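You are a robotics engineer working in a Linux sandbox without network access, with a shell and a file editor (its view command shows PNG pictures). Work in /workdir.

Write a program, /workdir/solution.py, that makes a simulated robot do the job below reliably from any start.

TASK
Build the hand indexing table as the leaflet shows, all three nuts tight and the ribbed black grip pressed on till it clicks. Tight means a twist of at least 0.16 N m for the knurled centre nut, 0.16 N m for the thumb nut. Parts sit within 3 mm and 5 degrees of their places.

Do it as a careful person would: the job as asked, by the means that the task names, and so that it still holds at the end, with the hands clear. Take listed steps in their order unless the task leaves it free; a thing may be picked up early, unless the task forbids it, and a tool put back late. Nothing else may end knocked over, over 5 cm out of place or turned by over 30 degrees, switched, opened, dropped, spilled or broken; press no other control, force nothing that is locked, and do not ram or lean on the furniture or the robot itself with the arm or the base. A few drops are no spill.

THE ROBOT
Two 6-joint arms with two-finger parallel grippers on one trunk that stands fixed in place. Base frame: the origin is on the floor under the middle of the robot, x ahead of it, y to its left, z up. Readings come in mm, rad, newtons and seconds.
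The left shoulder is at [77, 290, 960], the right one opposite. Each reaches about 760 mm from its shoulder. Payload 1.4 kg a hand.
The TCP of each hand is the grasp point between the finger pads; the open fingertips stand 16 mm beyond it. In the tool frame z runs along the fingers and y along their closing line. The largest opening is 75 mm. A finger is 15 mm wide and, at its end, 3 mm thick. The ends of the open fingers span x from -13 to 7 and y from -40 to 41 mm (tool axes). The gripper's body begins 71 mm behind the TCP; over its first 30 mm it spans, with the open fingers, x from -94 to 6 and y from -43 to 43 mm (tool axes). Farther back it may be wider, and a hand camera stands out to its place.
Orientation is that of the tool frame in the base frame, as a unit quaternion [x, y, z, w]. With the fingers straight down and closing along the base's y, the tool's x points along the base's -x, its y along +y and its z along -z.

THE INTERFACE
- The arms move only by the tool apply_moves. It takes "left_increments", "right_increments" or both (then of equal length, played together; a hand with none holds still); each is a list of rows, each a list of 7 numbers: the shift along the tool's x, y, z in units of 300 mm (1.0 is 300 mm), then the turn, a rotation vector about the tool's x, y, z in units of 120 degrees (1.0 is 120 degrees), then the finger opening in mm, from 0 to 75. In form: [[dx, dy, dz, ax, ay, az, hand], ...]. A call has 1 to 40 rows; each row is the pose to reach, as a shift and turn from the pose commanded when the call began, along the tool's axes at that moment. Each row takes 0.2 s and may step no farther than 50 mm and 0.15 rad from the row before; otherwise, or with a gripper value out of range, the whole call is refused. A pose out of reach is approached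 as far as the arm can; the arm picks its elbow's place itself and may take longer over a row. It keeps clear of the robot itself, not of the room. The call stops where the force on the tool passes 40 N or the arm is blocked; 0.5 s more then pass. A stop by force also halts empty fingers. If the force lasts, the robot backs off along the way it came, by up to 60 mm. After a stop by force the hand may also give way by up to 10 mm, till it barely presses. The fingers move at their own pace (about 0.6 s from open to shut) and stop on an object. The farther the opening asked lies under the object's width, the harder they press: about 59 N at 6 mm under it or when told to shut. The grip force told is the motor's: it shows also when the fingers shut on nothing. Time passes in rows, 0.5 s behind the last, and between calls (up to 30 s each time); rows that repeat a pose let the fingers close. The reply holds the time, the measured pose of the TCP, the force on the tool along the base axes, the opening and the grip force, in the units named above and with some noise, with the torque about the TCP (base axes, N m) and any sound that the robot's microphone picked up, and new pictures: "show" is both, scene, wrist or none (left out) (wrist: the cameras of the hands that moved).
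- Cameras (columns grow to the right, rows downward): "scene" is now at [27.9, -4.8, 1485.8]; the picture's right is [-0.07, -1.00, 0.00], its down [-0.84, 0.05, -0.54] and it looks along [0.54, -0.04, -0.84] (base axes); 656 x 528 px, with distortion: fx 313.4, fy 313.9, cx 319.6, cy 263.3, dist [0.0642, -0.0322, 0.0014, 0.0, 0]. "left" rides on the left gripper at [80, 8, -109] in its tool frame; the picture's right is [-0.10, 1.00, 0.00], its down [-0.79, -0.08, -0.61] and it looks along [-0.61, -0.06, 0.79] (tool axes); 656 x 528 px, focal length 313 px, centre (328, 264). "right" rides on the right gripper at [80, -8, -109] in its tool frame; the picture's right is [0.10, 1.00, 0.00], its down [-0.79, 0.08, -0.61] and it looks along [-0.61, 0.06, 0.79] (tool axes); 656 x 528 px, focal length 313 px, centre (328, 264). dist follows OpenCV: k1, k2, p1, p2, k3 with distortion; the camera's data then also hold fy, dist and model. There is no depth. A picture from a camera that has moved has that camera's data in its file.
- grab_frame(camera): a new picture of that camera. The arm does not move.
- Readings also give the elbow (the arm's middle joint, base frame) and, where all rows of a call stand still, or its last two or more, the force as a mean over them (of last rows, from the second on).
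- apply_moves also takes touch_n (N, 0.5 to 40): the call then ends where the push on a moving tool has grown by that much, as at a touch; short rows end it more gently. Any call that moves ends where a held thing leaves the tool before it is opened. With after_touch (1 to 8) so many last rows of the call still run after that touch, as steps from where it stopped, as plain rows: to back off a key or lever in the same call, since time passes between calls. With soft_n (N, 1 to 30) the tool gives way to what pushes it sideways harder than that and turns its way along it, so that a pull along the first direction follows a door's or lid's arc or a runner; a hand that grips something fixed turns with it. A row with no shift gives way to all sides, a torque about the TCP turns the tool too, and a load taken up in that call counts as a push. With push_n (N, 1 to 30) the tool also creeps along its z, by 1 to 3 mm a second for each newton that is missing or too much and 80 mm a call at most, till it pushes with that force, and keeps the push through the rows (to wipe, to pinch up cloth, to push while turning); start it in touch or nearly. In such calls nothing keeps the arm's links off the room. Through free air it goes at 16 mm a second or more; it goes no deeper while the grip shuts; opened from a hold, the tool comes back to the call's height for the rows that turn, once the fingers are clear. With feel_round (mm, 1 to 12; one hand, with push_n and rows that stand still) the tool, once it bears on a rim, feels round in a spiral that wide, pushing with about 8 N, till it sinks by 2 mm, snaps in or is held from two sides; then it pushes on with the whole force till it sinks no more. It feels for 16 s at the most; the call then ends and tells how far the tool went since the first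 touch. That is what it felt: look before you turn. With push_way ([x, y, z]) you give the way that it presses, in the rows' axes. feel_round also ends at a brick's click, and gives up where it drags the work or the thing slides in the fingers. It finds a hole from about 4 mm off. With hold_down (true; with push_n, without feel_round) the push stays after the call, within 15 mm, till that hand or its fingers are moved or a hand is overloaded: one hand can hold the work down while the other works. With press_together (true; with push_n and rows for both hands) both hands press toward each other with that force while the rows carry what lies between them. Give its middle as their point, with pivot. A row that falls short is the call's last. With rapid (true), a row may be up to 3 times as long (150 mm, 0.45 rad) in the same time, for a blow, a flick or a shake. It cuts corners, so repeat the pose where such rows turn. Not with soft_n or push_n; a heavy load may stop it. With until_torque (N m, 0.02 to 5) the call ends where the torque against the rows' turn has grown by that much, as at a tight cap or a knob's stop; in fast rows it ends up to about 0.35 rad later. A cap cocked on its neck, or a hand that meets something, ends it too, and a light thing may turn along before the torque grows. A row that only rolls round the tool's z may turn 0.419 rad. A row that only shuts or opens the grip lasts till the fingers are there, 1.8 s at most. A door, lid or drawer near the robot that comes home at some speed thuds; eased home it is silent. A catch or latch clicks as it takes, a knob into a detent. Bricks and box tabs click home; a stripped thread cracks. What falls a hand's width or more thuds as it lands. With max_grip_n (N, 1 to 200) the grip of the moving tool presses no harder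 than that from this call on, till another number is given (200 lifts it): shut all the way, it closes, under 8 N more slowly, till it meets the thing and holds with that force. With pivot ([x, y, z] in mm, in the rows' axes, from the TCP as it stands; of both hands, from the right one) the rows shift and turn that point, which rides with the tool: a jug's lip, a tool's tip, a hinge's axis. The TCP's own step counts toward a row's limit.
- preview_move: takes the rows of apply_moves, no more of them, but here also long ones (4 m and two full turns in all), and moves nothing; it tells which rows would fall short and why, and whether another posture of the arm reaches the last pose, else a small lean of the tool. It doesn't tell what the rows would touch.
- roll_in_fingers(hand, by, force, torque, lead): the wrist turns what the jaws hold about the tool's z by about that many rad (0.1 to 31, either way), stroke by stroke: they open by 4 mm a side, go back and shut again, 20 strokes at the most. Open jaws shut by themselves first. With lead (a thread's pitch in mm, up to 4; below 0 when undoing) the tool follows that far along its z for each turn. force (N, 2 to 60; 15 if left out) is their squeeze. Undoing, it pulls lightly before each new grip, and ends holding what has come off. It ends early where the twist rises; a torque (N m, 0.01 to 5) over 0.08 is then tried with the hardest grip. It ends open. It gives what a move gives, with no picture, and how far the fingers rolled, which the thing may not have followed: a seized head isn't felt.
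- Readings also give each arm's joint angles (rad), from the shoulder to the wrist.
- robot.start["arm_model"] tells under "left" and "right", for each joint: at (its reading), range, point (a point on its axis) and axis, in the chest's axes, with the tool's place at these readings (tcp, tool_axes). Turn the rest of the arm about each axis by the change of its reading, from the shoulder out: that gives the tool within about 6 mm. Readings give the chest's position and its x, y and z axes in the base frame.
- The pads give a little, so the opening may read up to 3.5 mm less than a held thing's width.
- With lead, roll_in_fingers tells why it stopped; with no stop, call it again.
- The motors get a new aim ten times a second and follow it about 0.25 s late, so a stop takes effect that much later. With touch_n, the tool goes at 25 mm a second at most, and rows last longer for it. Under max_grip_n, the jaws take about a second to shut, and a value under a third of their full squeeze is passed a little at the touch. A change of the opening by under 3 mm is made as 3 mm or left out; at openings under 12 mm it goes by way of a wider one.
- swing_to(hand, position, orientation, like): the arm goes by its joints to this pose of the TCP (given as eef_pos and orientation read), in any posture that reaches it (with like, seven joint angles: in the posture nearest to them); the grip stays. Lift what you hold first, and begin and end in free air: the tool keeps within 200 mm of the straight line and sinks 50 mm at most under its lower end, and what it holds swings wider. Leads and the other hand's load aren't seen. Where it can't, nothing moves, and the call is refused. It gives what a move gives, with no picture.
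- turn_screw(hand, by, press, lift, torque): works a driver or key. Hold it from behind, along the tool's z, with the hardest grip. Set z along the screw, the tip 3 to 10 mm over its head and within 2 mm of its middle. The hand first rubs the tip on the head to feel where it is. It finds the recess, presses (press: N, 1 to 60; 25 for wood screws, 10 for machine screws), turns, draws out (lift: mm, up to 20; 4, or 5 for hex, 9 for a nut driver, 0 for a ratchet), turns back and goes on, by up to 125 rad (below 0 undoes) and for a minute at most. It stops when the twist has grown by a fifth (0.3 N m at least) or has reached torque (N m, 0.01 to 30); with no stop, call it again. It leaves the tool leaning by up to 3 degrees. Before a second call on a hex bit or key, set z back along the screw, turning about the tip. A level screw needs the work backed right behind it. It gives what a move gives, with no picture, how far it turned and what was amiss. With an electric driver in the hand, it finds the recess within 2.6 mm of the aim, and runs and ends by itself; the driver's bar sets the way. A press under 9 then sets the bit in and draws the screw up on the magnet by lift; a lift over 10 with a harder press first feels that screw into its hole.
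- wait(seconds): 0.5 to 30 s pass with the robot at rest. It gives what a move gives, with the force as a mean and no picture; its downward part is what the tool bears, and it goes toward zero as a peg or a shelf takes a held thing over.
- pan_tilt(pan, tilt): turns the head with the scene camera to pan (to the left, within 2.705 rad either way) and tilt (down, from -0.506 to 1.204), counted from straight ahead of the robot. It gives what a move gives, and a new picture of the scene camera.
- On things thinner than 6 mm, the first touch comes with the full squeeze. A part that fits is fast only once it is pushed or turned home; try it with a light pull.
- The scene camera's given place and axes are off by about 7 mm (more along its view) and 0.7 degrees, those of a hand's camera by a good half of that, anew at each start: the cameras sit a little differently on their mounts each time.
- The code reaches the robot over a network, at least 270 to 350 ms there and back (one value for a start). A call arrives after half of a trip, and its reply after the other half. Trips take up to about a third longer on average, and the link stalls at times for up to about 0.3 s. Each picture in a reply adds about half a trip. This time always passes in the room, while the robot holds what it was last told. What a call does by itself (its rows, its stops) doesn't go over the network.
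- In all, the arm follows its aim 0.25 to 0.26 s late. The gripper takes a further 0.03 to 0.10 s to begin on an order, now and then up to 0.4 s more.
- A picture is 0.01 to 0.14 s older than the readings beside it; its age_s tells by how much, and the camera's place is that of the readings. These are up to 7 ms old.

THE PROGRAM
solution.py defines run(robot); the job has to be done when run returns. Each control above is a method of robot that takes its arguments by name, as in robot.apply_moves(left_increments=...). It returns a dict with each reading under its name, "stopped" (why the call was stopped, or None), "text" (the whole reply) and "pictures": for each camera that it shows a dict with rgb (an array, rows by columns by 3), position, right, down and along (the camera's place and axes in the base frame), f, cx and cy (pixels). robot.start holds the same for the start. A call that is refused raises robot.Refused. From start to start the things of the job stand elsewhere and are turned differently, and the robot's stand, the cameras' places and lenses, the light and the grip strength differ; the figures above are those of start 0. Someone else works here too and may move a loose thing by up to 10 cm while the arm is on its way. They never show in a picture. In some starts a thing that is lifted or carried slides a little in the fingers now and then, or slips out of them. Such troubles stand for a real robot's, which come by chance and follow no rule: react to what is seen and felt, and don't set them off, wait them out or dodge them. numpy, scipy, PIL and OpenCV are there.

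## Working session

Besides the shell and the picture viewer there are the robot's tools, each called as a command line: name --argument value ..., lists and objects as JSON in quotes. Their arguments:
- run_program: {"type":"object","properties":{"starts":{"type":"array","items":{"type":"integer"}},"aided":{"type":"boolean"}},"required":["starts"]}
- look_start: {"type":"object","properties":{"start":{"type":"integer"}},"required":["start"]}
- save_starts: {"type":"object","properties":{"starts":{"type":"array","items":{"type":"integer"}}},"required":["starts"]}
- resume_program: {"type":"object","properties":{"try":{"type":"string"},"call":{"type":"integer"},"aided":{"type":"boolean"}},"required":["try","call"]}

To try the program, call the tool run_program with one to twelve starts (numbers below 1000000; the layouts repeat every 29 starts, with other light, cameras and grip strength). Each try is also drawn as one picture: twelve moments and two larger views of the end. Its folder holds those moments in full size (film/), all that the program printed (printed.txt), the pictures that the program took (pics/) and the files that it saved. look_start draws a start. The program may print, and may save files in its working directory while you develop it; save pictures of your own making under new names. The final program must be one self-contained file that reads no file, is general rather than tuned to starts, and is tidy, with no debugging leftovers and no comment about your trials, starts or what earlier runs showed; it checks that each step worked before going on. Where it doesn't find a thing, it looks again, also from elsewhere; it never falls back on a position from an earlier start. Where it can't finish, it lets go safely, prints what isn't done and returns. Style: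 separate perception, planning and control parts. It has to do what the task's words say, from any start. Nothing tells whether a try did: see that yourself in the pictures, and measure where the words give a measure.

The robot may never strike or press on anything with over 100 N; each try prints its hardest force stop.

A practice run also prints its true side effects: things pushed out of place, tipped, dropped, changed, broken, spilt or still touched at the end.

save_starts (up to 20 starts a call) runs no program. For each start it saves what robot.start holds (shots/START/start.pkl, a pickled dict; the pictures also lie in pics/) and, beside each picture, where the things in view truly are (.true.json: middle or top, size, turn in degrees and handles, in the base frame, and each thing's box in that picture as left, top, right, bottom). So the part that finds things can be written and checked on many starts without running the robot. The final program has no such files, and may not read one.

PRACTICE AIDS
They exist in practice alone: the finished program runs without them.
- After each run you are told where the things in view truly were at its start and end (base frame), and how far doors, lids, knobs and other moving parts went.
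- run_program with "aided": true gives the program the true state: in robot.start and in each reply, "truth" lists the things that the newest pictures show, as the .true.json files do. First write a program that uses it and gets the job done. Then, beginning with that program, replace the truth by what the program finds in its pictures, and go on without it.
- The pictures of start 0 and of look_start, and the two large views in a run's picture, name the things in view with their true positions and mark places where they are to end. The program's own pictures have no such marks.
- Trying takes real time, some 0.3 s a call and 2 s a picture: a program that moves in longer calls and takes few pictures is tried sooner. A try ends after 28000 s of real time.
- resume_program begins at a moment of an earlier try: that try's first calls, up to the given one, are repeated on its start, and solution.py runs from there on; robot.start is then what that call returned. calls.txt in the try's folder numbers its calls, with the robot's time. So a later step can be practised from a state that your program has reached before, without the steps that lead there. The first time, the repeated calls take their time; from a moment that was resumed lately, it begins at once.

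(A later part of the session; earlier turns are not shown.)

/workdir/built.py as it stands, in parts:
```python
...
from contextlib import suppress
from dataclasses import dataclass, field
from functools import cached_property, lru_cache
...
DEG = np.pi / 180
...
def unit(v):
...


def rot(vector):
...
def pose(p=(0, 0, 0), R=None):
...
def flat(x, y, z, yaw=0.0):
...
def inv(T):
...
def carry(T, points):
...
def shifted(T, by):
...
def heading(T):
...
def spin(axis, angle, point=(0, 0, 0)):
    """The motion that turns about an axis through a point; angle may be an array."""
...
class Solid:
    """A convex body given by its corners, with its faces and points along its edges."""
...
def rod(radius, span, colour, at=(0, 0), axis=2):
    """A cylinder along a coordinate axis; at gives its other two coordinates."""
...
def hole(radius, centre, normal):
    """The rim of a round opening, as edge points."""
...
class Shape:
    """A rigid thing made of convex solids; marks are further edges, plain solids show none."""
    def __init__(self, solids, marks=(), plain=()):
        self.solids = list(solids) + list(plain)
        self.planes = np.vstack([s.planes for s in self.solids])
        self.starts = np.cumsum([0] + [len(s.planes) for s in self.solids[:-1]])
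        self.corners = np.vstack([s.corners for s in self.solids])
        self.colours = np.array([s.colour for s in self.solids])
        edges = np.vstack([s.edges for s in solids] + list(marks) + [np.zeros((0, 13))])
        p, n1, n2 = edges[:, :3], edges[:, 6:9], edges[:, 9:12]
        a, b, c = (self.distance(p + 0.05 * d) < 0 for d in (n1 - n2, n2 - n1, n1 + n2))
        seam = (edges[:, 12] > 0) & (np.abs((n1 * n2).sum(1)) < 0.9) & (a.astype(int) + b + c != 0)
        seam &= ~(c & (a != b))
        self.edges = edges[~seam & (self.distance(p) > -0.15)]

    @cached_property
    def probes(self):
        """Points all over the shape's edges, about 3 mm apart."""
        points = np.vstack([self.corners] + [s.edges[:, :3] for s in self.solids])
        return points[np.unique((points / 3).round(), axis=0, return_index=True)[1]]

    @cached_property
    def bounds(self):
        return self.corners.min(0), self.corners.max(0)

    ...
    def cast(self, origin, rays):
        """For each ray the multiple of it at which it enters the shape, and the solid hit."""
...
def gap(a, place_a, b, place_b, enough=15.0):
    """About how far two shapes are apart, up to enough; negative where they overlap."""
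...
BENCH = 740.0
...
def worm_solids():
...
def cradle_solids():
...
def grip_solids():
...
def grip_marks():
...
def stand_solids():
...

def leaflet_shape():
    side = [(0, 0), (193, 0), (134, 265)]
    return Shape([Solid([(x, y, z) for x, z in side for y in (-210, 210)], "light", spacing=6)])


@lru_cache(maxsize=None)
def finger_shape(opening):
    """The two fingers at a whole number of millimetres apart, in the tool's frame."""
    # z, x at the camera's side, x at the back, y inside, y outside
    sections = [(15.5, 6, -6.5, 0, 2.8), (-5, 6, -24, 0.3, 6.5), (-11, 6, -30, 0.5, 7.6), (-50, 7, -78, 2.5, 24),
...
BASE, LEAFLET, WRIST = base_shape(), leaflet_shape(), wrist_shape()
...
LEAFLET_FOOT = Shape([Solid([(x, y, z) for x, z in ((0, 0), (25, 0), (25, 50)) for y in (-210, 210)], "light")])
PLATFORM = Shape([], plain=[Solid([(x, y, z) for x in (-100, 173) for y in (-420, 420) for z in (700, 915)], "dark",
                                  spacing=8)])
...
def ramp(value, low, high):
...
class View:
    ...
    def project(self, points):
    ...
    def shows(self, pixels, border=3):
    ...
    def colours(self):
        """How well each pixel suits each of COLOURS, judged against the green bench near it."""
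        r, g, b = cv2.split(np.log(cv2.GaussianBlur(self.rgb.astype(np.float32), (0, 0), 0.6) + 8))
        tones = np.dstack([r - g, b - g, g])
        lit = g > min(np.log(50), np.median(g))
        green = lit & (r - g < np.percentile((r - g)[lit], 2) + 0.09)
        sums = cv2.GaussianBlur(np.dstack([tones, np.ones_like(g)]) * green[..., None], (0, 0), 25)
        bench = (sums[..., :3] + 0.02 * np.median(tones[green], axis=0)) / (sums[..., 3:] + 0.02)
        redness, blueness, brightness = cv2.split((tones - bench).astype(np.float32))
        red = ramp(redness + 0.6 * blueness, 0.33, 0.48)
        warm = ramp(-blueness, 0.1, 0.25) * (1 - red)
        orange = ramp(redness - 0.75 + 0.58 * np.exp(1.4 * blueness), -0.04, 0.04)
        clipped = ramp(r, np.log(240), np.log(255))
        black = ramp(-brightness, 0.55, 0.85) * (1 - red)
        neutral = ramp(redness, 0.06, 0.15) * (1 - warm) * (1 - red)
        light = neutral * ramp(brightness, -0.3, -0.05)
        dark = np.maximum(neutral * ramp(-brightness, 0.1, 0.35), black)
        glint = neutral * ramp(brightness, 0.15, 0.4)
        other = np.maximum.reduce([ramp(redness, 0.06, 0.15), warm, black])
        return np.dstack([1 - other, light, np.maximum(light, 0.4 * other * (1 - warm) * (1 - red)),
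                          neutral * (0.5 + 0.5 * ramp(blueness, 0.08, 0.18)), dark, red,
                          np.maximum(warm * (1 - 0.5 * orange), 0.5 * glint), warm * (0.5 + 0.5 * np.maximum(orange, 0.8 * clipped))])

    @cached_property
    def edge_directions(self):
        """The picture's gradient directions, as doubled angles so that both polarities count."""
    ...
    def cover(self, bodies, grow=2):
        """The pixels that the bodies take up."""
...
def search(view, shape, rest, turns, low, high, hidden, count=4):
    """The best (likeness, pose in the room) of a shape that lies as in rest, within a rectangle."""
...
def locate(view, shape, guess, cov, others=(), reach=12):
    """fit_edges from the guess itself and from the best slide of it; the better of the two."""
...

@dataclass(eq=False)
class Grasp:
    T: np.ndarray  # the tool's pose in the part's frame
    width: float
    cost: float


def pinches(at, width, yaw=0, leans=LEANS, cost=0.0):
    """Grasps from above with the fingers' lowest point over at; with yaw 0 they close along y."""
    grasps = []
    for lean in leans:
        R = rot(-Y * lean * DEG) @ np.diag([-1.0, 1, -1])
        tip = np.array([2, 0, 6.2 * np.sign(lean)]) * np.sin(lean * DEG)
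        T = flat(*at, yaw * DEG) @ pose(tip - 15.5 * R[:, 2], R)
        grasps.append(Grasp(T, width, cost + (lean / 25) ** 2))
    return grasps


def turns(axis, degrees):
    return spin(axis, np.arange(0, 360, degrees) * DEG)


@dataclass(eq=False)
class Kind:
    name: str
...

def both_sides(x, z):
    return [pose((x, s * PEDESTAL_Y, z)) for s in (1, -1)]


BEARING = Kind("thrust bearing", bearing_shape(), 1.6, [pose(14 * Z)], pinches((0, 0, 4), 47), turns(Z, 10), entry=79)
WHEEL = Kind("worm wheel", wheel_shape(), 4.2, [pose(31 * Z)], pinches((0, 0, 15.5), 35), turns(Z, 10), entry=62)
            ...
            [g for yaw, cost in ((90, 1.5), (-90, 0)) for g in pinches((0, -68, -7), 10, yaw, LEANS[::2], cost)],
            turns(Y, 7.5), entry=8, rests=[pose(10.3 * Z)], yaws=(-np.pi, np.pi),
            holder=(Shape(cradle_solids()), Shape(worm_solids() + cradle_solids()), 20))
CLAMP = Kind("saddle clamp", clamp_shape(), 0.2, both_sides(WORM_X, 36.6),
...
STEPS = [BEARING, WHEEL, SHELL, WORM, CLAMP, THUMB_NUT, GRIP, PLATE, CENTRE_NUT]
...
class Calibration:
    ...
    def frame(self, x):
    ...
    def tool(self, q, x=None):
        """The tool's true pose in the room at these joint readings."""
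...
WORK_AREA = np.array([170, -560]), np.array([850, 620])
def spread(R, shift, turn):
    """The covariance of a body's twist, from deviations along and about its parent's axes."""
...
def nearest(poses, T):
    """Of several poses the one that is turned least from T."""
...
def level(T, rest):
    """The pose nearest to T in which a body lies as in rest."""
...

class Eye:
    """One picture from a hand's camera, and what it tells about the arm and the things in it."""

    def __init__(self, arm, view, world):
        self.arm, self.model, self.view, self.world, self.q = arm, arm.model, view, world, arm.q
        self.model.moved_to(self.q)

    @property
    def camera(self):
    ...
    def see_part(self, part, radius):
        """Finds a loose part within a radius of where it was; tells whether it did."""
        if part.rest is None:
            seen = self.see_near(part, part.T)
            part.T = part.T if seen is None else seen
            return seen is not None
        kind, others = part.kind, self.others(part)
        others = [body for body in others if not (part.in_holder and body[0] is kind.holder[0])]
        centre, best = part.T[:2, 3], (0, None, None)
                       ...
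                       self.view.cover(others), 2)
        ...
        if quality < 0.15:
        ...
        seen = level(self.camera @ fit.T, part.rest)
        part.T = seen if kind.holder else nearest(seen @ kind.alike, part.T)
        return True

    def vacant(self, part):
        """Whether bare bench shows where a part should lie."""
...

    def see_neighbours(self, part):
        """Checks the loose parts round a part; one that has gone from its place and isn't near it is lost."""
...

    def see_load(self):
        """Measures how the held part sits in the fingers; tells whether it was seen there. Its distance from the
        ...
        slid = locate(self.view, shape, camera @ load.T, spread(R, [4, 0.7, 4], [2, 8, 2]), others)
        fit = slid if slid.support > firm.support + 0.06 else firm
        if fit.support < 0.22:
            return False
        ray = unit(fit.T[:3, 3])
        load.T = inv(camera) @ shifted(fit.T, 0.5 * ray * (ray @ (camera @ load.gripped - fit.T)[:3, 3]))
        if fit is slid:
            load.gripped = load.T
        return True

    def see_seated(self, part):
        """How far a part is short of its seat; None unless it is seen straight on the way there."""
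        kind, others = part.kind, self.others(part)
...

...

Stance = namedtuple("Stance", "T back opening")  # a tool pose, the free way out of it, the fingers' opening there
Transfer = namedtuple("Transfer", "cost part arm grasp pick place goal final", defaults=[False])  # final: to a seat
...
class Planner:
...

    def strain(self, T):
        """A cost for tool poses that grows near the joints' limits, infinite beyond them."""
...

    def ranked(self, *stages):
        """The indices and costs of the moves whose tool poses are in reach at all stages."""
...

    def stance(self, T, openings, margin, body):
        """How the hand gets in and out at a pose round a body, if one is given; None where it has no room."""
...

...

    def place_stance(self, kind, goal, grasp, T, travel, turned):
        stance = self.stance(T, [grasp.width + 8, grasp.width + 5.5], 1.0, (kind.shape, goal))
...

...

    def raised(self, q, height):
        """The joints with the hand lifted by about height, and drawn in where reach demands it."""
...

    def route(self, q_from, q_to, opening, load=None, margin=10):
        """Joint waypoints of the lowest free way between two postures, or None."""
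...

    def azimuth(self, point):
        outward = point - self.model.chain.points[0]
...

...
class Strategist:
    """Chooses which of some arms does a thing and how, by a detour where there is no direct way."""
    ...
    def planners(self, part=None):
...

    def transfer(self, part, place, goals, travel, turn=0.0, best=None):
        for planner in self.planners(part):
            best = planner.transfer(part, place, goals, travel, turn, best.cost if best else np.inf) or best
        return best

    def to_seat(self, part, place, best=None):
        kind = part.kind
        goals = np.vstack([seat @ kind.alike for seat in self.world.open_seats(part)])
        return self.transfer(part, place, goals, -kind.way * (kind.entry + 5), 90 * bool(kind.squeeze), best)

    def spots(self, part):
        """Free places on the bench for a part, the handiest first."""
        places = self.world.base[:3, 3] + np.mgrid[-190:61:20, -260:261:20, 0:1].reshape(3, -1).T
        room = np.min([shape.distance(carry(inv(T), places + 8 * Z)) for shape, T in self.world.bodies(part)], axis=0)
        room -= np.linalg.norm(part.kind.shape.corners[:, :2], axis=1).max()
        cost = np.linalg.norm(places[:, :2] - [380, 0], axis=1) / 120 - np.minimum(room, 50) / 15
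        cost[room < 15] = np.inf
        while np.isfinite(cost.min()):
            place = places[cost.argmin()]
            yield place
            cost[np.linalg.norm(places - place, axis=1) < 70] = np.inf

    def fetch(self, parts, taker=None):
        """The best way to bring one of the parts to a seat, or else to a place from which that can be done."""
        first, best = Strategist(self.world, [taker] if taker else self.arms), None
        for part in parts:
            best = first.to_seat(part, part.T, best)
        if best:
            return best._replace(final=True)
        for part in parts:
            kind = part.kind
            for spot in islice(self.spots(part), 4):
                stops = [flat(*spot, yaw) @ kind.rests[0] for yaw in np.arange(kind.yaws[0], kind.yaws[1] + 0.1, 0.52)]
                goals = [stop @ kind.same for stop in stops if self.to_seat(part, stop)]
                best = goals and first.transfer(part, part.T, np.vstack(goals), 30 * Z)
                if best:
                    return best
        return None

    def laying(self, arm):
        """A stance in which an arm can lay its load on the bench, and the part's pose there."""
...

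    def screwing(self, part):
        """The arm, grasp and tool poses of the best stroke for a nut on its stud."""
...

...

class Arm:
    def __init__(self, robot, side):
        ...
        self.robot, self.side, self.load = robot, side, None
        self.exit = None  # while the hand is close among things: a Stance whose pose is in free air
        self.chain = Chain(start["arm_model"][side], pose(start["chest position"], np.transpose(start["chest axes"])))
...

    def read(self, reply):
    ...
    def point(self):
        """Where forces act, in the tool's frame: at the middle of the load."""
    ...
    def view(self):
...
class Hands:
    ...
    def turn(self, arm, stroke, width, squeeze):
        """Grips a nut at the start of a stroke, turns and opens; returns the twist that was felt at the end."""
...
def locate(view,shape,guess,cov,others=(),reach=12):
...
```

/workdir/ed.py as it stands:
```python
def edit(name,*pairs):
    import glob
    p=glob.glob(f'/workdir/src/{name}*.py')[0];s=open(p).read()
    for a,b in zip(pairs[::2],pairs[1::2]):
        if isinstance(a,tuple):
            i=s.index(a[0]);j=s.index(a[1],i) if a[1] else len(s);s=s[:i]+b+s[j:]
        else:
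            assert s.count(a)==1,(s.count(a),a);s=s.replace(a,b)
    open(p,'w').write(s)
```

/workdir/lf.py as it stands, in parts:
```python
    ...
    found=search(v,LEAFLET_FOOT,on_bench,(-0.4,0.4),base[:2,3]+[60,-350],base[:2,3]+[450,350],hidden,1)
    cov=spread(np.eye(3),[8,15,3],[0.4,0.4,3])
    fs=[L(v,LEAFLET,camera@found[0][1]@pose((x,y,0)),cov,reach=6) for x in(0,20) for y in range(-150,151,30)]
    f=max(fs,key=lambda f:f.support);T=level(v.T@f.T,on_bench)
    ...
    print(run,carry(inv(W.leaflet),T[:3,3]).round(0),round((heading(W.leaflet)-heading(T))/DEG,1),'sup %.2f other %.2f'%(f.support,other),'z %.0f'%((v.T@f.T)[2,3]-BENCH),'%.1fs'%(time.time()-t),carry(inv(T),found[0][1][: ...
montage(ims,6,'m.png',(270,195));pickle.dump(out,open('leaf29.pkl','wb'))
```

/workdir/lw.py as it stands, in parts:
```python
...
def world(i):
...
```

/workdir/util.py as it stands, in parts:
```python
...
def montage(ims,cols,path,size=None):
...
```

View /workdir/m.png

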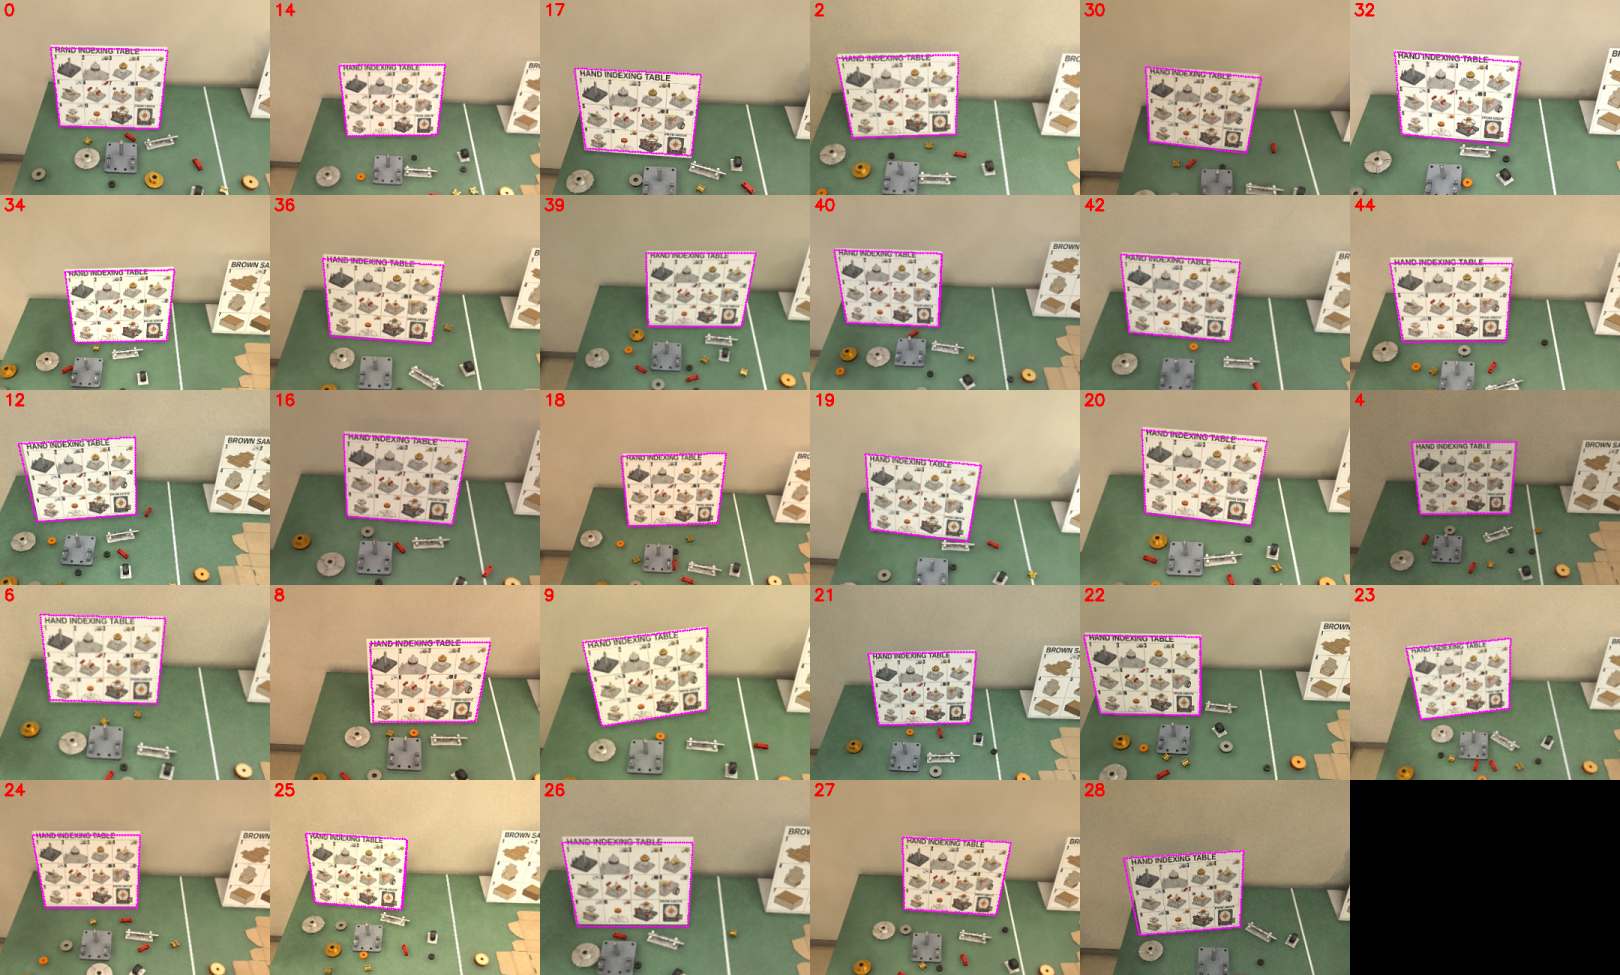

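```bash
cd /workdir && export OMP_NUM_THREADS=1 OPENBLAS_NUM_THREADS=1
python3 - <<'E'
from ed import edit
edit('b',('def leaflet_shape','@lru_cache'),'''def leaflet_shape():
    """A leaning card; its top edge hardly shows against the wall."""
    side = [(0, 0), (193, 0), (134, 265)]
    shape = Shape([Solid([(x, y, z) for x, z in side for y in (-210, 210)], "light", spacing=6)])
    shape.edges = shape.edges[shape.edges[:, 2] < 200]
    return shape


''')
s=open('lf.py').read().replace("[8,15,3],[0.4,0.4,3]","[8,15,0.5],[0.3,0.3,3]").replace("for x in(0,20) for y in range(-150,151,30)","for x in(0,) for y in range(-150,151,25)").replace("'leaf29.pkl'","'leaf29.pkl'").replace("montage(ims,6,'m.png',(270,195))","montage(ims,6,'m.png',(240,173))")
open('lf.py','w').write(s)
E
python3 lf.py | cut -c5- | paste - - 
```

```text
start0 [-1. -0.  0.] -0.3 sup 0.84 other 0.50 z 1 6.3s [-8. -8.  0.]	start14 [-0. -0.  0.] -0.0 sup 0.89 other 0.51 z 0 6.2s [-13.   2.  -0.]
start17 [-0. -0.  0.] 0.1 sup 0.88 other 0.51 z -0 6.0s [-3.  0.  0.]	start2 [-1.  1.  0.] -0.3 sup 0.80 other 0.51 z 1 6.2s [-6.  9.  0.]
start30 [-10.   1.   0.] 1.5 sup 0.80 other 0.51 z -1 5.7s [-7. -1. -0.]	start32 [-1. -0.  0.] -0.2 sup 0.88 other 0.50 z 0 6.7s [-4. -4.  0.]
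start34 [-1. -0.  0.] 0.1 sup 0.85 other 0.51 z 1 5.9s [-7.  0. -0.]	start36 [-9.  6.  0.] 2.6 sup 0.71 other 0.51 z 0 5.6s [-2.  2.  0.]
start39 [1. 0. 0.] 0.4 sup 0.86 other 0.50 z -0 5.5s [-15.  -3.  -0.]	start40 [-0.  0.  0.] -0.2 sup 0.87 other 0.48 z 0 4.7s [-6. -4.  0.]
start42 [-0. -0.  0.] -0.2 sup 0.91 other 0.51 z 0 4.7s [-4. -5.  0.]	start44 [18. -9.  0.] -2.8 sup 0.76 other 0.52 z -0 4.9s [-9.  5.  0.]
start12 [-1. -1.  0.] 0.6 sup 0.74 other 0.50 z -1 4.9s [-10.  -4.  -0.]	start16 [-1.  0.  0.] -0.2 sup 0.83 other 0.50 z 1 5.1s [-6. -1.  0.]
start18 [-0.  1.  0.] 1.0 sup 0.86 other 0.49 z -1 5.3s [-16.  -2.  -0.]	start19 [-6. -3.  0.] -1.5 sup 0.81 other 0.49 z -1 4.6s [-4. -1. -0.]
start20 [-1.  0.  0.] -0.4 sup 0.81 other 0.51 z 1 5.0s [-2.  3. -0.]	start4 [-1.  1.  0.] -0.1 sup 0.72 other 0.50 z -1 5.0s [-17.  -3.  -0.]
start6 [-0.  0.  0.] 0.6 sup 0.84 other 0.49 z -1 4.2s [-14.  -2.   0.]	start8 [ 19. -12.   0.] -0.4 sup 0.76 other 0.51 z 0 5.7s [-10.  14.   0.]
start9 [0. 0. 0.] 0.0 sup 0.87 other 0.50 z -0 5.1s [-6.  3.  0.]	start21 [1. 0. 0.] 0.1 sup 0.87 other 0.50 z -0 5.2s [-5.  2.  0.]
start22 [ -3. 115.   0.] 2.8 sup 0.89 other 0.49 z 0 4.7s [  -3. -136.   -0.]	start23 [-2.  0.  0.] -0.1 sup 0.86 other 0.49 z -1 5.0s [-6.  1.  0.]
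start24 [-1.  1.  0.] -0.4 sup 0.77 other 0.53 z 1 4.6s [-12.   1.   0.]	start25 [0. 0. 0.] -0.2 sup 0.81 other 0.44 z -0 6.2s [-4.  2. -0.]
start26 [-0. -0.  0.] 0.1 sup 0.75 other 0.51 z -0 8.9s [-12.   3.   0.]	start27 [ 1. -0.  0.] -0.1 sup 0.91 other 0.50 z -0 6.1s [-4. -3.  0.]
start28 [-1.  0.  0.] -0.3 sup 0.70 other 0.49 z -0 6.4s [-4.  6.  0.]	
```

View /workdir/m.png

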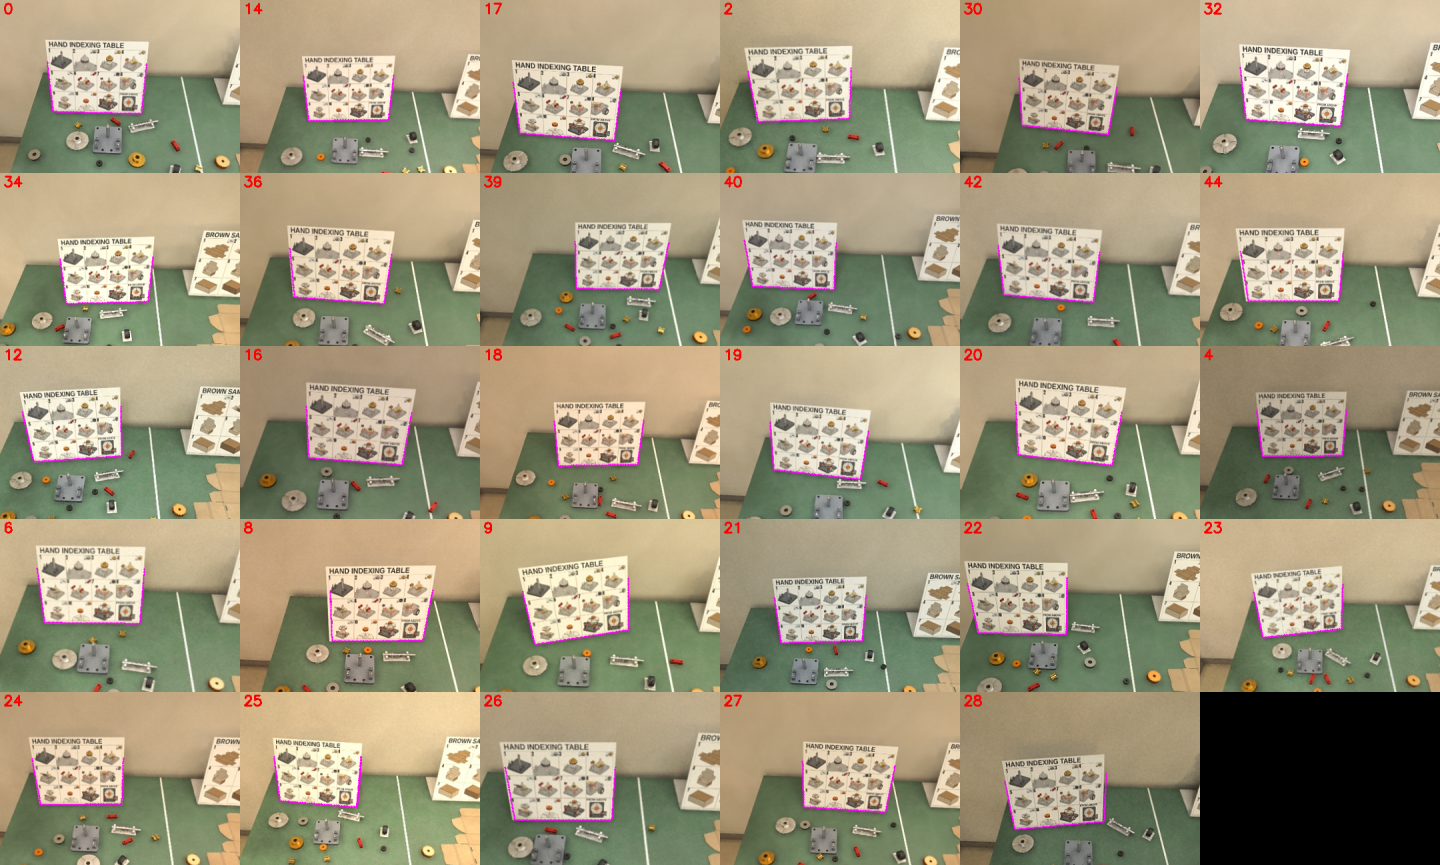

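```bash
cd /workdir && cp -r src src_bak_0830 && python3 - <<'E'
from ed import edit
edit('b','''def leaflet_shape''','''def gear_shape():
    return Shape([rod(26, (0, 18), "orange")], [hole(5.5, 18 * Z, Z)])


def leaflet_shape''')
edit('c',('''        return np.dstack([1 - other, light''','''    @cached_property
    def edge_directions'''),'''        return np.dstack([1 - other, light, np.maximum(light, 0.4 * other * (1 - warm) * (1 - red)),
                          neutral * (0.5 + 0.5 * ramp(blueness, 0.08, 0.18)), dark, red,
                          np.maximum(warm * (1 - 0.5 * orange), 0.5 * glint),
                          np.maximum(warm * (0.5 + 0.5 * np.maximum(orange, 0.8 * clipped)), 0.5 * glint)])

''')
edit('d',('@dataclass(eq=False)\nclass Kind','def both_sides'),'''@dataclass(eq=False)
class Kind:
    name: str
    shape: Shape
    weight: float  # N
    seats: list = ()  # places in the table's frame; none for a thing that is no part of the table
    grasps: list = ()
    same: np.ndarray = field(default_factory=lambda: turns(Z, 180))  # the turns after which it is held the same way
    alike: np.ndarray = None  # the turns after which it may be fitted just as well
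    entry: float = 0.0  # how far from its seat it first meets the table
    way: np.ndarray = field(default_factory=lambda: -Z)  # the direction in which it goes on
    rests: list = field(default_factory=lambda: [np.eye(4)])  # how it may lie on the bench, the usual way first
    yaws: tuple = (0, 0)  # the range of headings that look different
    twists: tuple = (0,)  # degrees by which a rough look may mistake its heading
    squeeze: float = 0.0  # of a nut: the grip in N with which the fingers slip on it only when it is well tight
    holder: "Kind" = None  # what it lies in at first; both have the same frame

    def __post_init__(self):
        self.alike = self.same if self.alike is None else self.alike
        if self.holder:
            self.nested = Shape(self.shape.solids + self.holder.shape.solids, self.shape.marks)


''',
'BEARING = Kind(','''GEAR = Kind("sample gear", gear_shape(), 1.0, same=turns(Z, 10))
CRADLE = Kind("worm's cradle", Shape(cradle_solids()), 0.4, rests=[pose(20 * Z)], yaws=(0, np.pi))
STAND = Kind("grip's stand", Shape(stand_solids()), 0.2, rests=[pose(24 * Z)], yaws=(0, np.pi))
BEARING = Kind(''',
'''yaws=(-np.pi, np.pi),
            holder=(Shape(cradle_solids()), Shape(worm_solids() + cradle_solids()), 20))''','yaws=(-np.pi, np.pi), holder=CRADLE)',
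'''yaws=(-np.pi, np.pi),
            holder=(Shape(stand_solids()), Shape(grip_solids() + stand_solids(), grip_marks()), 24))''','yaws=(-np.pi, np.pi), holder=STAND)')
edit('a','self.solids = list(solids) + list(plain)','self.solids, self.marks = list(solids) + list(plain), marks')
edit('f',('@dataclass(eq=False)\nclass Part','class Eye'),'''def on_bench(rest=np.eye(4)):
    return shifted(rest, BENCH * Z)


@dataclass(eq=False)
class Part:
    kind: Kind
    T: np.ndarray = None  # None while it is in a hand or its place isn't known
    rest: np.ndarray = None  # how it lies, as a pose in the room without place and heading; None where it is propped
    in_holder: bool = False
    last: np.ndarray = None  # where it was before it was lost
    checked: bool = False  # whether a hand's camera has seen it there
    seat: np.ndarray = None  # the pose on the table that it has been brought to
    fitted: bool = False
    dragged: float = 0.0  # mm in all
    mishaps: Counter = field(default_factory=Counter)  # costs for the arms and grasps that didn't work with it

    def lose(self, last):
        self.T, self.last, self.seat, self.checked, self.fitted = None, last, None, False, False
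        self.rest = on_bench((self.kind.holder if self.in_holder else self.kind).rests[0])

    @property
    def shape(self):
        return self.kind.nested if self.in_holder else self.kind.shape

    @property
    def loose(self):
        return self.T is not None and self.seat is None


class World:
    def __init__(self):
        self.base = self.leaflet = None
        self.parts = [Part(kind, in_holder=bool(kind.holder)) for kind in STEPS for _ in kind.seats] + [Part(GEAR)]
        for part in self.parts:
            part.lose(None)

    def bodies(self, but=None):
        """All known bodies in the room; of the part left out, its holder stays."""
        known = [(BASE, self.base), (LEAFLET, self.leaflet)]
        known += [(part.shape, part.T) for part in self.parts if part is not but]
        if but is not None and but.in_holder:
            known.append((but.kind.holder.shape, but.T))
        return [(shape, T) for shape, T in known if T is not None]

    def lift(self, part):
        """Notes that a part has been taken up."""
        if part.in_holder:
            self.parts.append(Part(part.kind.holder, part.T, part.rest, checked=True))
        part.T, part.in_holder = None, False

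    def open_seats(self, part):
        """The places on the table that are still to be filled by a part of this kind."""
        taken = [other.seat[:3, 3] for other in self.parts if other.kind is part.kind and other is not part
                 and other.seat is not None]
        seats = [self.base @ seat for seat in part.kind.seats]
        return [seat for seat in seats if all(np.linalg.norm(seat[:3, 3] - place) > 5 for place in taken)]

    def needed(self, kinds):
        """The bodies that parts of some kinds make up on their way to their seats."""
        return [(kind.shape, shifted(self.base @ seat, -kind.way * short))
                for kind in kinds for seat in kind.seats for short in (0, kind.entry + 6)]

    def foreseen(self, kind):
        """The world as it will be when it is a kind's turn."""
        later = copy(self)
        later.parts = [copy(part) if part.kind in STEPS[:STEPS.index(kind)] else part for part in self.parts]
        for part in [part for part in later.parts if part not in self.parts and part.seat is None]:
            later.lift(part)
            part.T = part.seat = later.open_seats(part)[0]
        return later

    def find_fixtures(self, view, hands):
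        """Finds the base and the leaflet in a picture of the whole bench."""
        camera = inv(view.T)
        hidden = view.cover([(shape, camera @ T) for shape, T in hands])
        found = search(view, BASE, on_bench(), (-0.4, 0.4), *WORK_AREA, hidden, 1)
        if not found or found[0][0] < 0.55:
            return False
        fit = locate(view, BASE, camera @ found[0][1], spread(np.eye(3), [8, 8, 0.1], [0.1, 0.1, 5]), reach=4)
        base = level(view.T @ fit.T, on_bench())
        found = search(view, LEAFLET_FOOT, on_bench(), (-0.4, 0.4), base[:2, 3] + [60, -350], base[:2, 3] + [450, 350],
                       hidden | view.cover([(BASE, fit.T)]), 1)
        if not found or fit.support < 0.25:
            return False
        cov = spread(np.eye(3), [8, 15, 0.5], [0.3, 0.3, 3])
        fit = max((locate(view, LEAFLET, camera @ found[0][1] @ pose(y * Y), cov, reach=6)
                   for y in range(-175, 176, 25)), key=lambda fit: fit.support)
        self.base, self.leaflet = base, level(view.T @ fit.T, on_bench())
        return fit.support > 0.57

    def sightings(self, part, view, hands, count):
        """The places in a picture of the whole bench where a part may lie, the likeliest first."""
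        hidden = view.cover([(shape, inv(view.T) @ T) for shape, T in self.bodies() + hands], 1)
        yaws = (-0.9, 0.9) if part.in_holder else part.kind.yaws
        return search(view, part.shape, part.rest, yaws, *WORK_AREA, hidden, count)

    def survey(self, view, hands):
        """Looks over the whole bench for the parts whose place isn't known, largest first."""
        for part in sorted(self.parts, key=lambda part: -np.prod(np.ptp(part.kind.shape.corners, axis=0))):
            if part.T is None:
                part.T = next((T for score, T in self.sightings(part, view, hands, 1) if score > 0.4), None)


''',
'body[0] is kind.holder[0])]','body[0] is kind.holder.shape)]',
'''        part.T = seen if kind.holder else nearest(seen @ kind.alike, part.T)
''','''        part.T, part.checked = seen if kind.holder else nearest(seen @ kind.alike, part.T), True
''',
('    def see_neighbours','    def see_load'),'''    def see_around(self, point, but=None):
        """Checks the loose parts round a point; one that has gone from its place and isn't near it is lost."""
        for part in self.world.parts:
            if part is but or not part.loose or np.linalg.norm(part.T[:3, 3] - point) > 140:
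                continue
            middle = carry(inv(self.camera), part.T[:3, 3])
            if middle[2] > 100 and self.view.shows(self.view.project(middle), 25) and not self.see_part(part, 15):
                if self.vacant(part) and not self.see_part(part, 120):
                    part.lose(part.T)

''',
'''        fit = slid if slid.support > firm.support + 0.06 else firm
        if fit.support < 0.22:
            return False
''','''        fit = slid if slid.support > firm.support + 0.06 else firm
        if fit.support < 0.4:
            swung = max((locate(self.view, shape, camera @ T, spread(T[:3, :3], [3, 0.7, 3], [2, 6, 2]), others)
                         for T in spin(Y, np.arange(-60, 61, 10) * DEG, 10 * Z) @ load.first),
                        key=lambda fit: fit.support * (fit.count > 40))
            fit = swung if swung.support > max(0.35, fit.support + 0.12) and swung.count > 40 else fit
        if fit.support < 0.22:
            return False
        if fit is not firm:
            load.gripped = inv(camera) @ fit.T
''',
'''        if fit is slid:
            load.gripped = load.T
''','')
edit('a','from dataclasses','from copy import copy\nfrom dataclasses')
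E
grep -n "gripped" src/*.py
```

```text
src/f_world.py:250:        camera shows poorly, so half of that is taken from where it was gripped."""
src/f_world.py:253:        firm = locate(self.view, shape, camera @ load.gripped, spread(R, [1.2, 0.5, 1.2], [0.7, 1.5, 0.7]), others)
src/f_world.py:264:            load.gripped = inv(camera) @ fit.T
src/f_world.py:266:        load.T = inv(camera) @ shifted(fit.T, 0.5 * ray * (ray @ (camera @ load.gripped - fit.T)[:3, 3]))
src/h_control.py:29:    gripped: np.ndarray  # the same, when the fingers closed or it last slid
```

```bash
cd /workdir && python3 - <<'E'
from ed import edit
edit('f',('        fit = slid if slid.support > firm','    def see_seated'),'''        fit = slid if slid.support > firm.support + 0.06 else firm
        if fit.support < 0.4:
            swung = max((locate(self.view, shape, camera @ T, spread(T[:3, :3], [3, 0.7, 3], [2, 6, 2]), others)
                         for T in spin(Y, np.arange(-60, 61, 10) * DEG, 10 * Z) @ load.first),
                        key=lambda fit: fit.support * (fit.count > 40))
            if swung.count > 40 and swung.support > max(0.35, fit.support + 0.12):
                fit, load.gripped = swung, inv(camera) @ swung.T
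        if fit.support < 0.22:
            return False
        ray = unit(fit.T[:3, 3])
        load.T = inv(camera) @ shifted(fit.T, 0.5 * ray * (ray @ (camera @ load.gripped - fit.T)[:3, 3]))
        if fit is slid:
            load.gripped = load.T
        return True

''')
edit('g',('Stance = namedtuple','    def strain'),'''# A stance is a tool pose, the free way out of it, the fingers' opening there and the room they have.
Stance = namedtuple("Stance", "T back opening room", defaults=[0])
Transfer = namedtuple("Transfer", "cost part arm pick grasp place goal final", defaults=[False])  # final: to a seat
Drag = namedtuple("Drag", "cost part arm pick by")
SLACK = 0.035
JOINT_LEVERS = np.array([550, 550, 420, 260, 200, 110])  # mm that the hand may move for a rad of each joint
LIFTS = (0, 35, 70, 120, 180)
AMPLE = 6  # mm of room round the fingers
HANDY = np.array([380, 0])  # the place on the bench that both arms reach best
LEEWAY = 38  # mm that a thing which is no part of the table may be shifted
TIP_TURNS = np.array([rot(-Y * lean * DEG) @ rot(X * side * DEG) @ rot(Z * roll * DEG) @ np.diag([-1.0, 1, -1])
                      for lean in range(-20, 66, 5) for side in (-25, 0, 25) for roll in range(-105, 106, 15)])


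def top_of(shape, T, point):
    """The highest place of a body that the fingertips meet when they come down over a point."""
    above, back = np.r_[point[:2], BENCH + 200], inv(T)
    rays = np.array([0 * X, X, -X, Y, -Y]) * 6.5 - 190 * Z
    depth = shape.cast(carry(back, above), rays @ back[:3, :3].T)[0].min()
    return above - 190 * min(depth, 1.05) * Z


class Planner:
    """Plans for one arm among given bodies."""

    def __init__(self, arm, bodies):
        self.arm, self.model = arm, arm.model
        self.bodies = list(bodies) + [(PLATFORM, self.model.frame(self.model.x))]

    def clearance(self, T, opening, load=None, also=(), enough=15.0, skim=False):
        """The least gap round the hand; load is a body in the tool's frame that rides along. To skim is to mind the
        bench only where it would be touched."""
        pieces = [(finger_shape(round(opening)), T, 0), (WRIST, T, 6)] + ([(load[0], T @ load[1], 0)] if load else [])
        least = enough
        for shape, place, margin in pieces:
            height = carry(place, shape.corners)[:, 2].min() - BENCH - margin
            least = least if skim and height > 1.5 else min(least, height)
            for other, where in self.bodies + list(also):
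                if least > 0:
                    least = min(least, gap(shape, place, other, where, least + margin) - margin)
        return least

''',
('    def stance(','    def raised'),'''    def detour(self, tools):
        """A cost for the tool poses other than that which the hand already hovers for."""
        if self.arm.over is None:
            return np.ones(len(tools))
        offsets = inv(self.arm.over) @ tools
        near = (np.linalg.norm(offsets[:, :3, 3], axis=1) < 15) & (np.trace(offsets, axis1=1, axis2=2) > 3.92)
        return 1.0 - near

    def stance(self, T, openings, margin, body=None):
        """The roomiest way for the hand in and out at a pose round a body; None where it hasn't the margin. With
        each opening goes the room that is enough for it."""
        also, best = [body] if body else [], Stance(T, None, None, margin)
        for opening, enough in openings:
            there = self.clearance(T, opening, enough=enough, skim=True) if enough > best.room else margin
            if there <= best.room or self.clearance(T, opening, also=also, enough=1) < min(margin, 0.5):
                continue
            for back in (-T[:3, 2], unit(Z - T[:3, 2]), Z):
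                room = there if there > best.room and np.isfinite(self.strain(shifted(T, 70 * back))) else margin
                for distance in (8, 18, 32, 50, 70):
                    if room > best.room:
                        room = self.clearance(shifted(T, distance * back), opening, None, also, room + 1, True)
                        room = min(room, there)
                best = Stance(T, back, opening, room) if room > best.room else best
        return best if best.opening is not None else None

    def pick_stance(self, kind, place, grasp, T):
        openings = [(min(75, grasp.width + extra), enough) for extra, enough in ((20, AMPLE), (14, 5.5), (10, 4.5))]
        stance = self.stance(T, openings, 2.0, (kind.shape, place))
        if stance and all(self.clearance(shifted(T, Z * d), grasp.width, enough=3) > 2 for d in (12, 25)):
            return stance
        return None

    def place_stance(self, kind, goal, grasp, T, travel, turned):
        stance = self.stance(T, [(grasp.width + 8, 1.6), (grasp.width + 5.5, 1.3)], 1.0, (kind.shape, goal))
        if (stance and all(self.clearance(shifted(T, travel * s), grasp.width, enough=2) > 1 for s in (0.3, 0.65, 1))
                and all(self.clearance(P, grasp.width + 8, enough=3) > 2 for P in turned)):
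            return stance
        return None

    def transfer(self, part, place, goals, travel, turn=0.0, best=None):
        """The cheapest way to take a part at place to one of the goals, entering along -travel and then turning it
        clockwise; best is the plan to beat."""
        kind, options = part.kind, []
        turned = goals @ spin(Z, -np.arange(15, turn + 1, 15) * DEG)[:, None] if turn else np.zeros((0, *goals.shape))
        for g, grasp in enumerate(kind.grasps):
            own, tools = grasp.cost + part.mishaps[self.arm.side] + part.mishaps[g], place @ kind.same @ grasp.T
            detours = self.detour(tools)
            for k, pick_cost in self.ranked(tools, shifted(tools, 25 * Z)) if not best or own < best.cost else ():
                hold = kind.same[k] @ grasp.T
                for n, cost in self.ranked(goals @ hold, shifted(goals @ hold, travel), *turned[2::3] @ hold):
                    options.append((own + pick_cost + detours[k] + cost, g, k, n))
        picks, places = {}, {}
        for cost, g, k, n in sorted(options):
            if best and cost >= best.cost:
                break
            grasp = kind.grasps[g]
            hold = kind.same[k] @ grasp.T
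            key = (g, (goals[n] @ hold + 0.01).round(1).tobytes())
            if picks.get((g, k), True) and key not in places:
                places[key] = self.place_stance(kind, goals[n], grasp, goals[n] @ hold, travel, turned[:, n] @ hold)
            if places.get(key) and (g, k) not in picks:
                picks[g, k] = self.pick_stance(kind, place, grasp, place @ hold)
            if places.get(key) and picks[g, k]:
                cost += 0.7 * (AMPLE - picks[g, k].room)
                if not best or cost < best.cost:
                    best = Transfer(cost, part, self.arm, picks[g, k], grasp, places[key], goals[n])
        return best

    def drag(self, part, point, moves, best=None):
        """The cheapest way to draw a part by one of some (cost, shift) moves, with the shut fingertips on a point."""
        turns = rot(Z * self.azimuth(point)) @ TIP_TURNS
        tips = np.c_[-np.tanh(6 * turns[:, 2, :2]) * [6.25, 2.8], np.full(len(turns), 15.5)]
        tools = np.array([pose(point - R @ tip, R) for R, tip in zip(turns, tips)])
        own = 2 * (np.arccos(np.clip(-turns[:, 2, 2], -1, 1)) / 0.7) ** 2 + self.detour(tools)
        options = [(move_cost + own[k] + cost, k, m) for m, (move_cost, by) in enumerate(moves)
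                   for k, cost in self.ranked(tools, shifted(tools, by), shifted(tools, 20 * Z))]
        stances = {}
        for cost, k, m in sorted(options):
            if best and cost >= best.cost:
                break
            if k not in stances:
                clear = self.clearance(shifted(tools[k], 2 * Z), 0, also=[(part.shape, part.T)], enough=1) > 0
                stances[k] = clear and self.stance(tools[k], [(0, 8)], 3.0)
            stance, by = stances[k], moves[m][1]
            if stance and all(self.clearance(shifted(stance.T, share * by), 0, enough=9, skim=True) > stance.room - 1
                              for share in (1, 0.5, 0.25, 0.75)):
                leaving, cost = self.stance(shifted(stance.T, by + 8 * Z), [(0, 4)], 3.0), cost + 0.6 * (8 - stance.room)
                if leaving and (not best or cost < best.cost):
                    best = Drag(cost, part, self.arm, stance, by, leaving)
        return best

    def free(self, postures, opening, load, margin):
        """Whether the hand keeps margin(tool pose) on the joints' straight ways through some postures."""
        for q_from, q_to in zip(postures, postures[1:]):
            count = 2 + int(np.abs(q_to - q_from) @ JOINT_LEVERS / 14)
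            for T in self.model.tool(np.linspace(q_from, q_to, count)[1:]):
                least = margin(T)
                if self.clearance(T, opening, load, enough=max(least, 0) + 1) <= least:
                    return False
        return True

''',
('    def route(','    def azimuth'),'''    def route(self, q_from, q_to, opening, load=None):
        """Joint waypoints of the lowest free way between two postures, or None. Away from its ends it keeps the more
        room the farther the load sticks out, since that may swing."""
        def margin(T):
            return min(wanted, *(room + growth * np.linalg.norm((T - end)[:2, 3]) for end, room in zip(ends, rooms)))

        wanted = max(12, 0.25 * np.linalg.norm(carry(load[1], load[0].corners), axis=1).max()) if load else 12
        ends = self.model.tool(np.array([q_from, q_to]))
        rooms = [self.clearance(T, opening, load, enough=wanted + 2) - 2 for T in ends]
        for growth in (0.2, 0):
            for first, second in sorted(((a, b) for a in LIFTS for b in LIFTS), key=sum):
                postures = [self.raised(q, lift) for q, lift in ((q_from, first), (q_to, second)) if lift]
                if self.free([q_from, *postures, q_to], opening, load, margin):
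                    return [*postures, q_to]
            wanted = 8
        return None

''',
('    def transfer(self, part, place, goals, travel, turn=0.0, best=None):\n        for planner','    def screwing'),'''    def transfer(self, part, place, goals, travel, turn=0.0, best=None):
        for planner in self.planners(part):
            best = planner.transfer(part, place, goals, travel, turn, best)
        return best

    def to_seat(self, part, place, best=None):
        kind = part.kind
        goals = np.vstack([seat @ kind.alike for seat in self.world.open_seats(part)])
        return self.transfer(part, place, goals, -kind.way * (kind.entry + 5), 90 * bool(kind.squeeze), best)

    def spots(self, part):
        """Free places on the bench for a part, the handiest first."""
        places = self.world.base[:3, 3] + np.mgrid[-230:61:20, -300:301:20, 0:1].reshape(3, -1).T
        room = np.min([shape.distance(carry(inv(T), places + 8 * Z))
                       for shape, T in self.world.bodies(part) + self.world.needed(STEPS)], axis=0)
        room -= np.linalg.norm(part.kind.shape.corners[:, :2], axis=1).max()
        cost = np.linalg.norm(places[:, :2] - HANDY, axis=1) / 120 - np.minimum(room, 50) / 15
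        cost[(room < 15) | (places[:, 0] < 290)] = np.inf
        while np.isfinite(cost.min()):
            place = places[cost.argmin()]
            yield place
            cost[np.linalg.norm(places - place, axis=1) < 70] = np.inf

    def set_aside(self, part):
        """A way to bring a part to a place from which it can be fitted when its turn comes."""
        kind, later = part.kind, Strategist(self.world.foreseen(part.kind), self.arms)
        if not any(planner.can_take(part) for planner in self.planners(part)):
            return None
        for spot in islice(self.spots(part), 4):
            stops = [flat(*spot, yaw) @ kind.rests[0] for yaw in np.arange(kind.yaws[0], kind.yaws[1] + 0.1, 0.52)]
            goals = [stop @ kind.same for stop in stops if later.to_seat(part, stop)]
            plan = goals and self.transfer(part, part.T, np.vstack(goals), 30 * Z)
            if plan:
                return plan
        return None

    def slides(self, part):
        """The (cost, shift) of the straight ways along which a part can slide without tipping or meeting a thing."""
        def gaps(T, bodies):
            return np.array([gap(part.shape, T, *body, 45) for body in bodies])

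        def awkwardness(T):
            tight = gaps(T, needed).min()
            return (np.linalg.norm(T[:2, 3] - HANDY) / 120 + 3 * np.exp(-gaps(T, bodies) / 15).sum()
                    + 3 * np.exp(-tight / 15) + 6 * (tight < AMPLE))

        bodies, needed, moves = self.world.bodies(part), self.world.needed(STEPS), []
        turn = rot(Z * heading(part.T @ inv(part.rest)))
        size = np.ptp(carry(part.rest, part.shape.corners), axis=0)
        height = top_of(part.shape, part.T, part.T[:3, 3])[2] - BENCH
        longest = 110 if part.kind.seats and not part.in_holder else LEEWAY - part.dragged
        least, now = np.minimum(gaps(part.T, bodies) - 0.5, 5), awkwardness(part.T)
        for way in turns(Z, 15)[:, :3, 0]:
            if np.all(0.5 * height * np.abs(way[:2]) <= size[:2] / 2 - 2.9):
                for length in (length for length in (6, 13, 24, 36, 48, 62, 76, 92, 108) if length <= longest):
                    T = shifted(part.T, length * turn @ way)
                    if (gaps(T, bodies) < least).any():
                        break
                    moves.append((awkwardness(T) - now + length / 200, length * turn @ way))
        return [move for move in moves if move[0] < 0 and np.linalg.norm(move[1]) > 12]

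    def drag(self, part):
        """A way to draw a part to a handier place, by its middle or, if it is long, by its leading end."""
        moves, best = self.slides(part) if part.rest is not None else [], None
        size = np.ptp(part.shape.corners, axis=0)
        end = 0.27 * size.max() * part.T[:3, size.argmax()]
        for offset in (0 * end, end, -end) if size.max() > 2 * np.median(size) else (0 * end,):
            leading = [(cost + offset.any(), by) for cost, by in moves if by @ offset >= 0]
            for planner in self.planners(part):
                best = planner.drag(part, top_of(part.shape, part.T, part.T[:3, 3] + offset), leading, best)
        return best

    def relocate(self, part):
        return (part.kind.seats and self.set_aside(part)) or self.drag(part)

    def fetch(self, parts):
        """The best way to bring one of some like parts to a seat, or else to a place from which that can be done."""
        best = None
        for part in parts:
            best = self.to_seat(part, part.T, best)
        if best and best.part.mishaps.total() >= 2 and not best.part.in_holder:
            return self.drag(best.part) or best._replace(final=True)
        return best._replace(final=True) if best else next(filter(None, map(self.relocate, parts)), None)

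    def in_the_way(self, kind):
        """The loose things that lie where the parts of a kind have to pass."""
        return [part for part in self.world.parts if part.loose and part.kind is not kind
                and any(gap(part.shape, part.T, *body) < 4 for body in self.world.needed([kind]))]

    def hemmed_in(self, part):
        """Whether the steps before a part's own will make it hard to take."""
        earlier = self.world.needed(STEPS[:STEPS.index(part.kind)])
        if part.in_holder or not any(gap(part.shape, part.T, *body, 150) < 150 for body in earlier):
            return False
        later = Strategist(self.world.foreseen(part.kind), self.arms)
        return not any(planner.can_take(part, 4.4) for planner in later.planners(part))

    def laying(self, arm):
        """A stance in which an arm can lay its load on the bench, and the part's pose there."""
        part, hold = arm.load.part, inv(arm.load.first)
        planner = Planner(arm, self.world.bodies(part))
        for spot in self.spots(part):
            goals = pose(spot) @ turns(Z, 15) @ part.kind.rests[0]
            for n, _ in planner.ranked(goals @ hold, shifted(goals @ hold, 30 * Z)):
                stance = planner.stance(goals[n] @ hold, [(min(75, arm.load.width + 12), 4)], 1.0)
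                if stance:
                    return stance, goals[n]
        return None

''',
'''    def place_stance(''','''    def can_take(self, part, room=0):
        """Whether there is any grasp for a part as it lies that leaves the fingers some room."""
        for grasp in sorted(part.kind.grasps, key=lambda grasp: grasp.cost):
            tools = part.T @ part.kind.same @ grasp.T
            for k, _ in self.ranked(tools, shifted(tools, 25 * Z)):
                stance = self.pick_stance(part.kind, part.T, grasp, tools[k])
                if stance and stance.room > room:
                    return True
        return False

    def place_stance(''',
'"cost part arm pick by")','"cost part arm pick by leaving")')
edit('h',('@dataclass\nclass Load','class Arm'),'''@dataclass
class Load:
    part: Part
    width: float
    T: np.ndarray  # the part's pose in the tool's frame
    gripped: np.ndarray  # the same, when it last slid
    first: np.ndarray  # the same, when the fingers closed


''','''        self.exit = None  #''','''        self.over = None  # the tool pose that the hand hovers for
        self.exit = None  #''')
E
python3 --version; grep -n "holder" dbg.py dv.py lw.py
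```

```text
Python 3.13.15
dbg.py:12:    if _k.holder: _name[id(_k.holder[1])]=_k.name+'+'
dbg.py:59:                    if k.holder and o is k.holder[0]: return ('h',k.name)
dbg.py:67:            k=[k for k in STEPS if k.name==p[1]][0];return k if p[0]=='k' else k.holder[0]
dv.py:15:nm={id(BASE):'base',id(LEAFLET):'leaf',id(PLATFORM):'platf',id(WRIST):'wrist',**{id(k.shape):k.name for k in STEPS},**{id(k.holder[j]):k.name+'H' for k in STEPS if k.holder for j in (0,1)}}
lw.py:9:        k=KIND[n];p=[p for p in W.parts if p.kind is k and p.T is None][0];p.T=T;p.in_holder=k.holder is not None;p.rest=pose(BENCH*Z)@(pose(k.holder[2]*Z) if k.holder else k.rests[0])
lw.py:14:            if q.in_holder: W.clutter.append((q.kind.holder[0],q.T))
lw.py:15:            q.in_holder=False;q.seat=q.T=W.open_seats(q)[0];q.fitted=True
```

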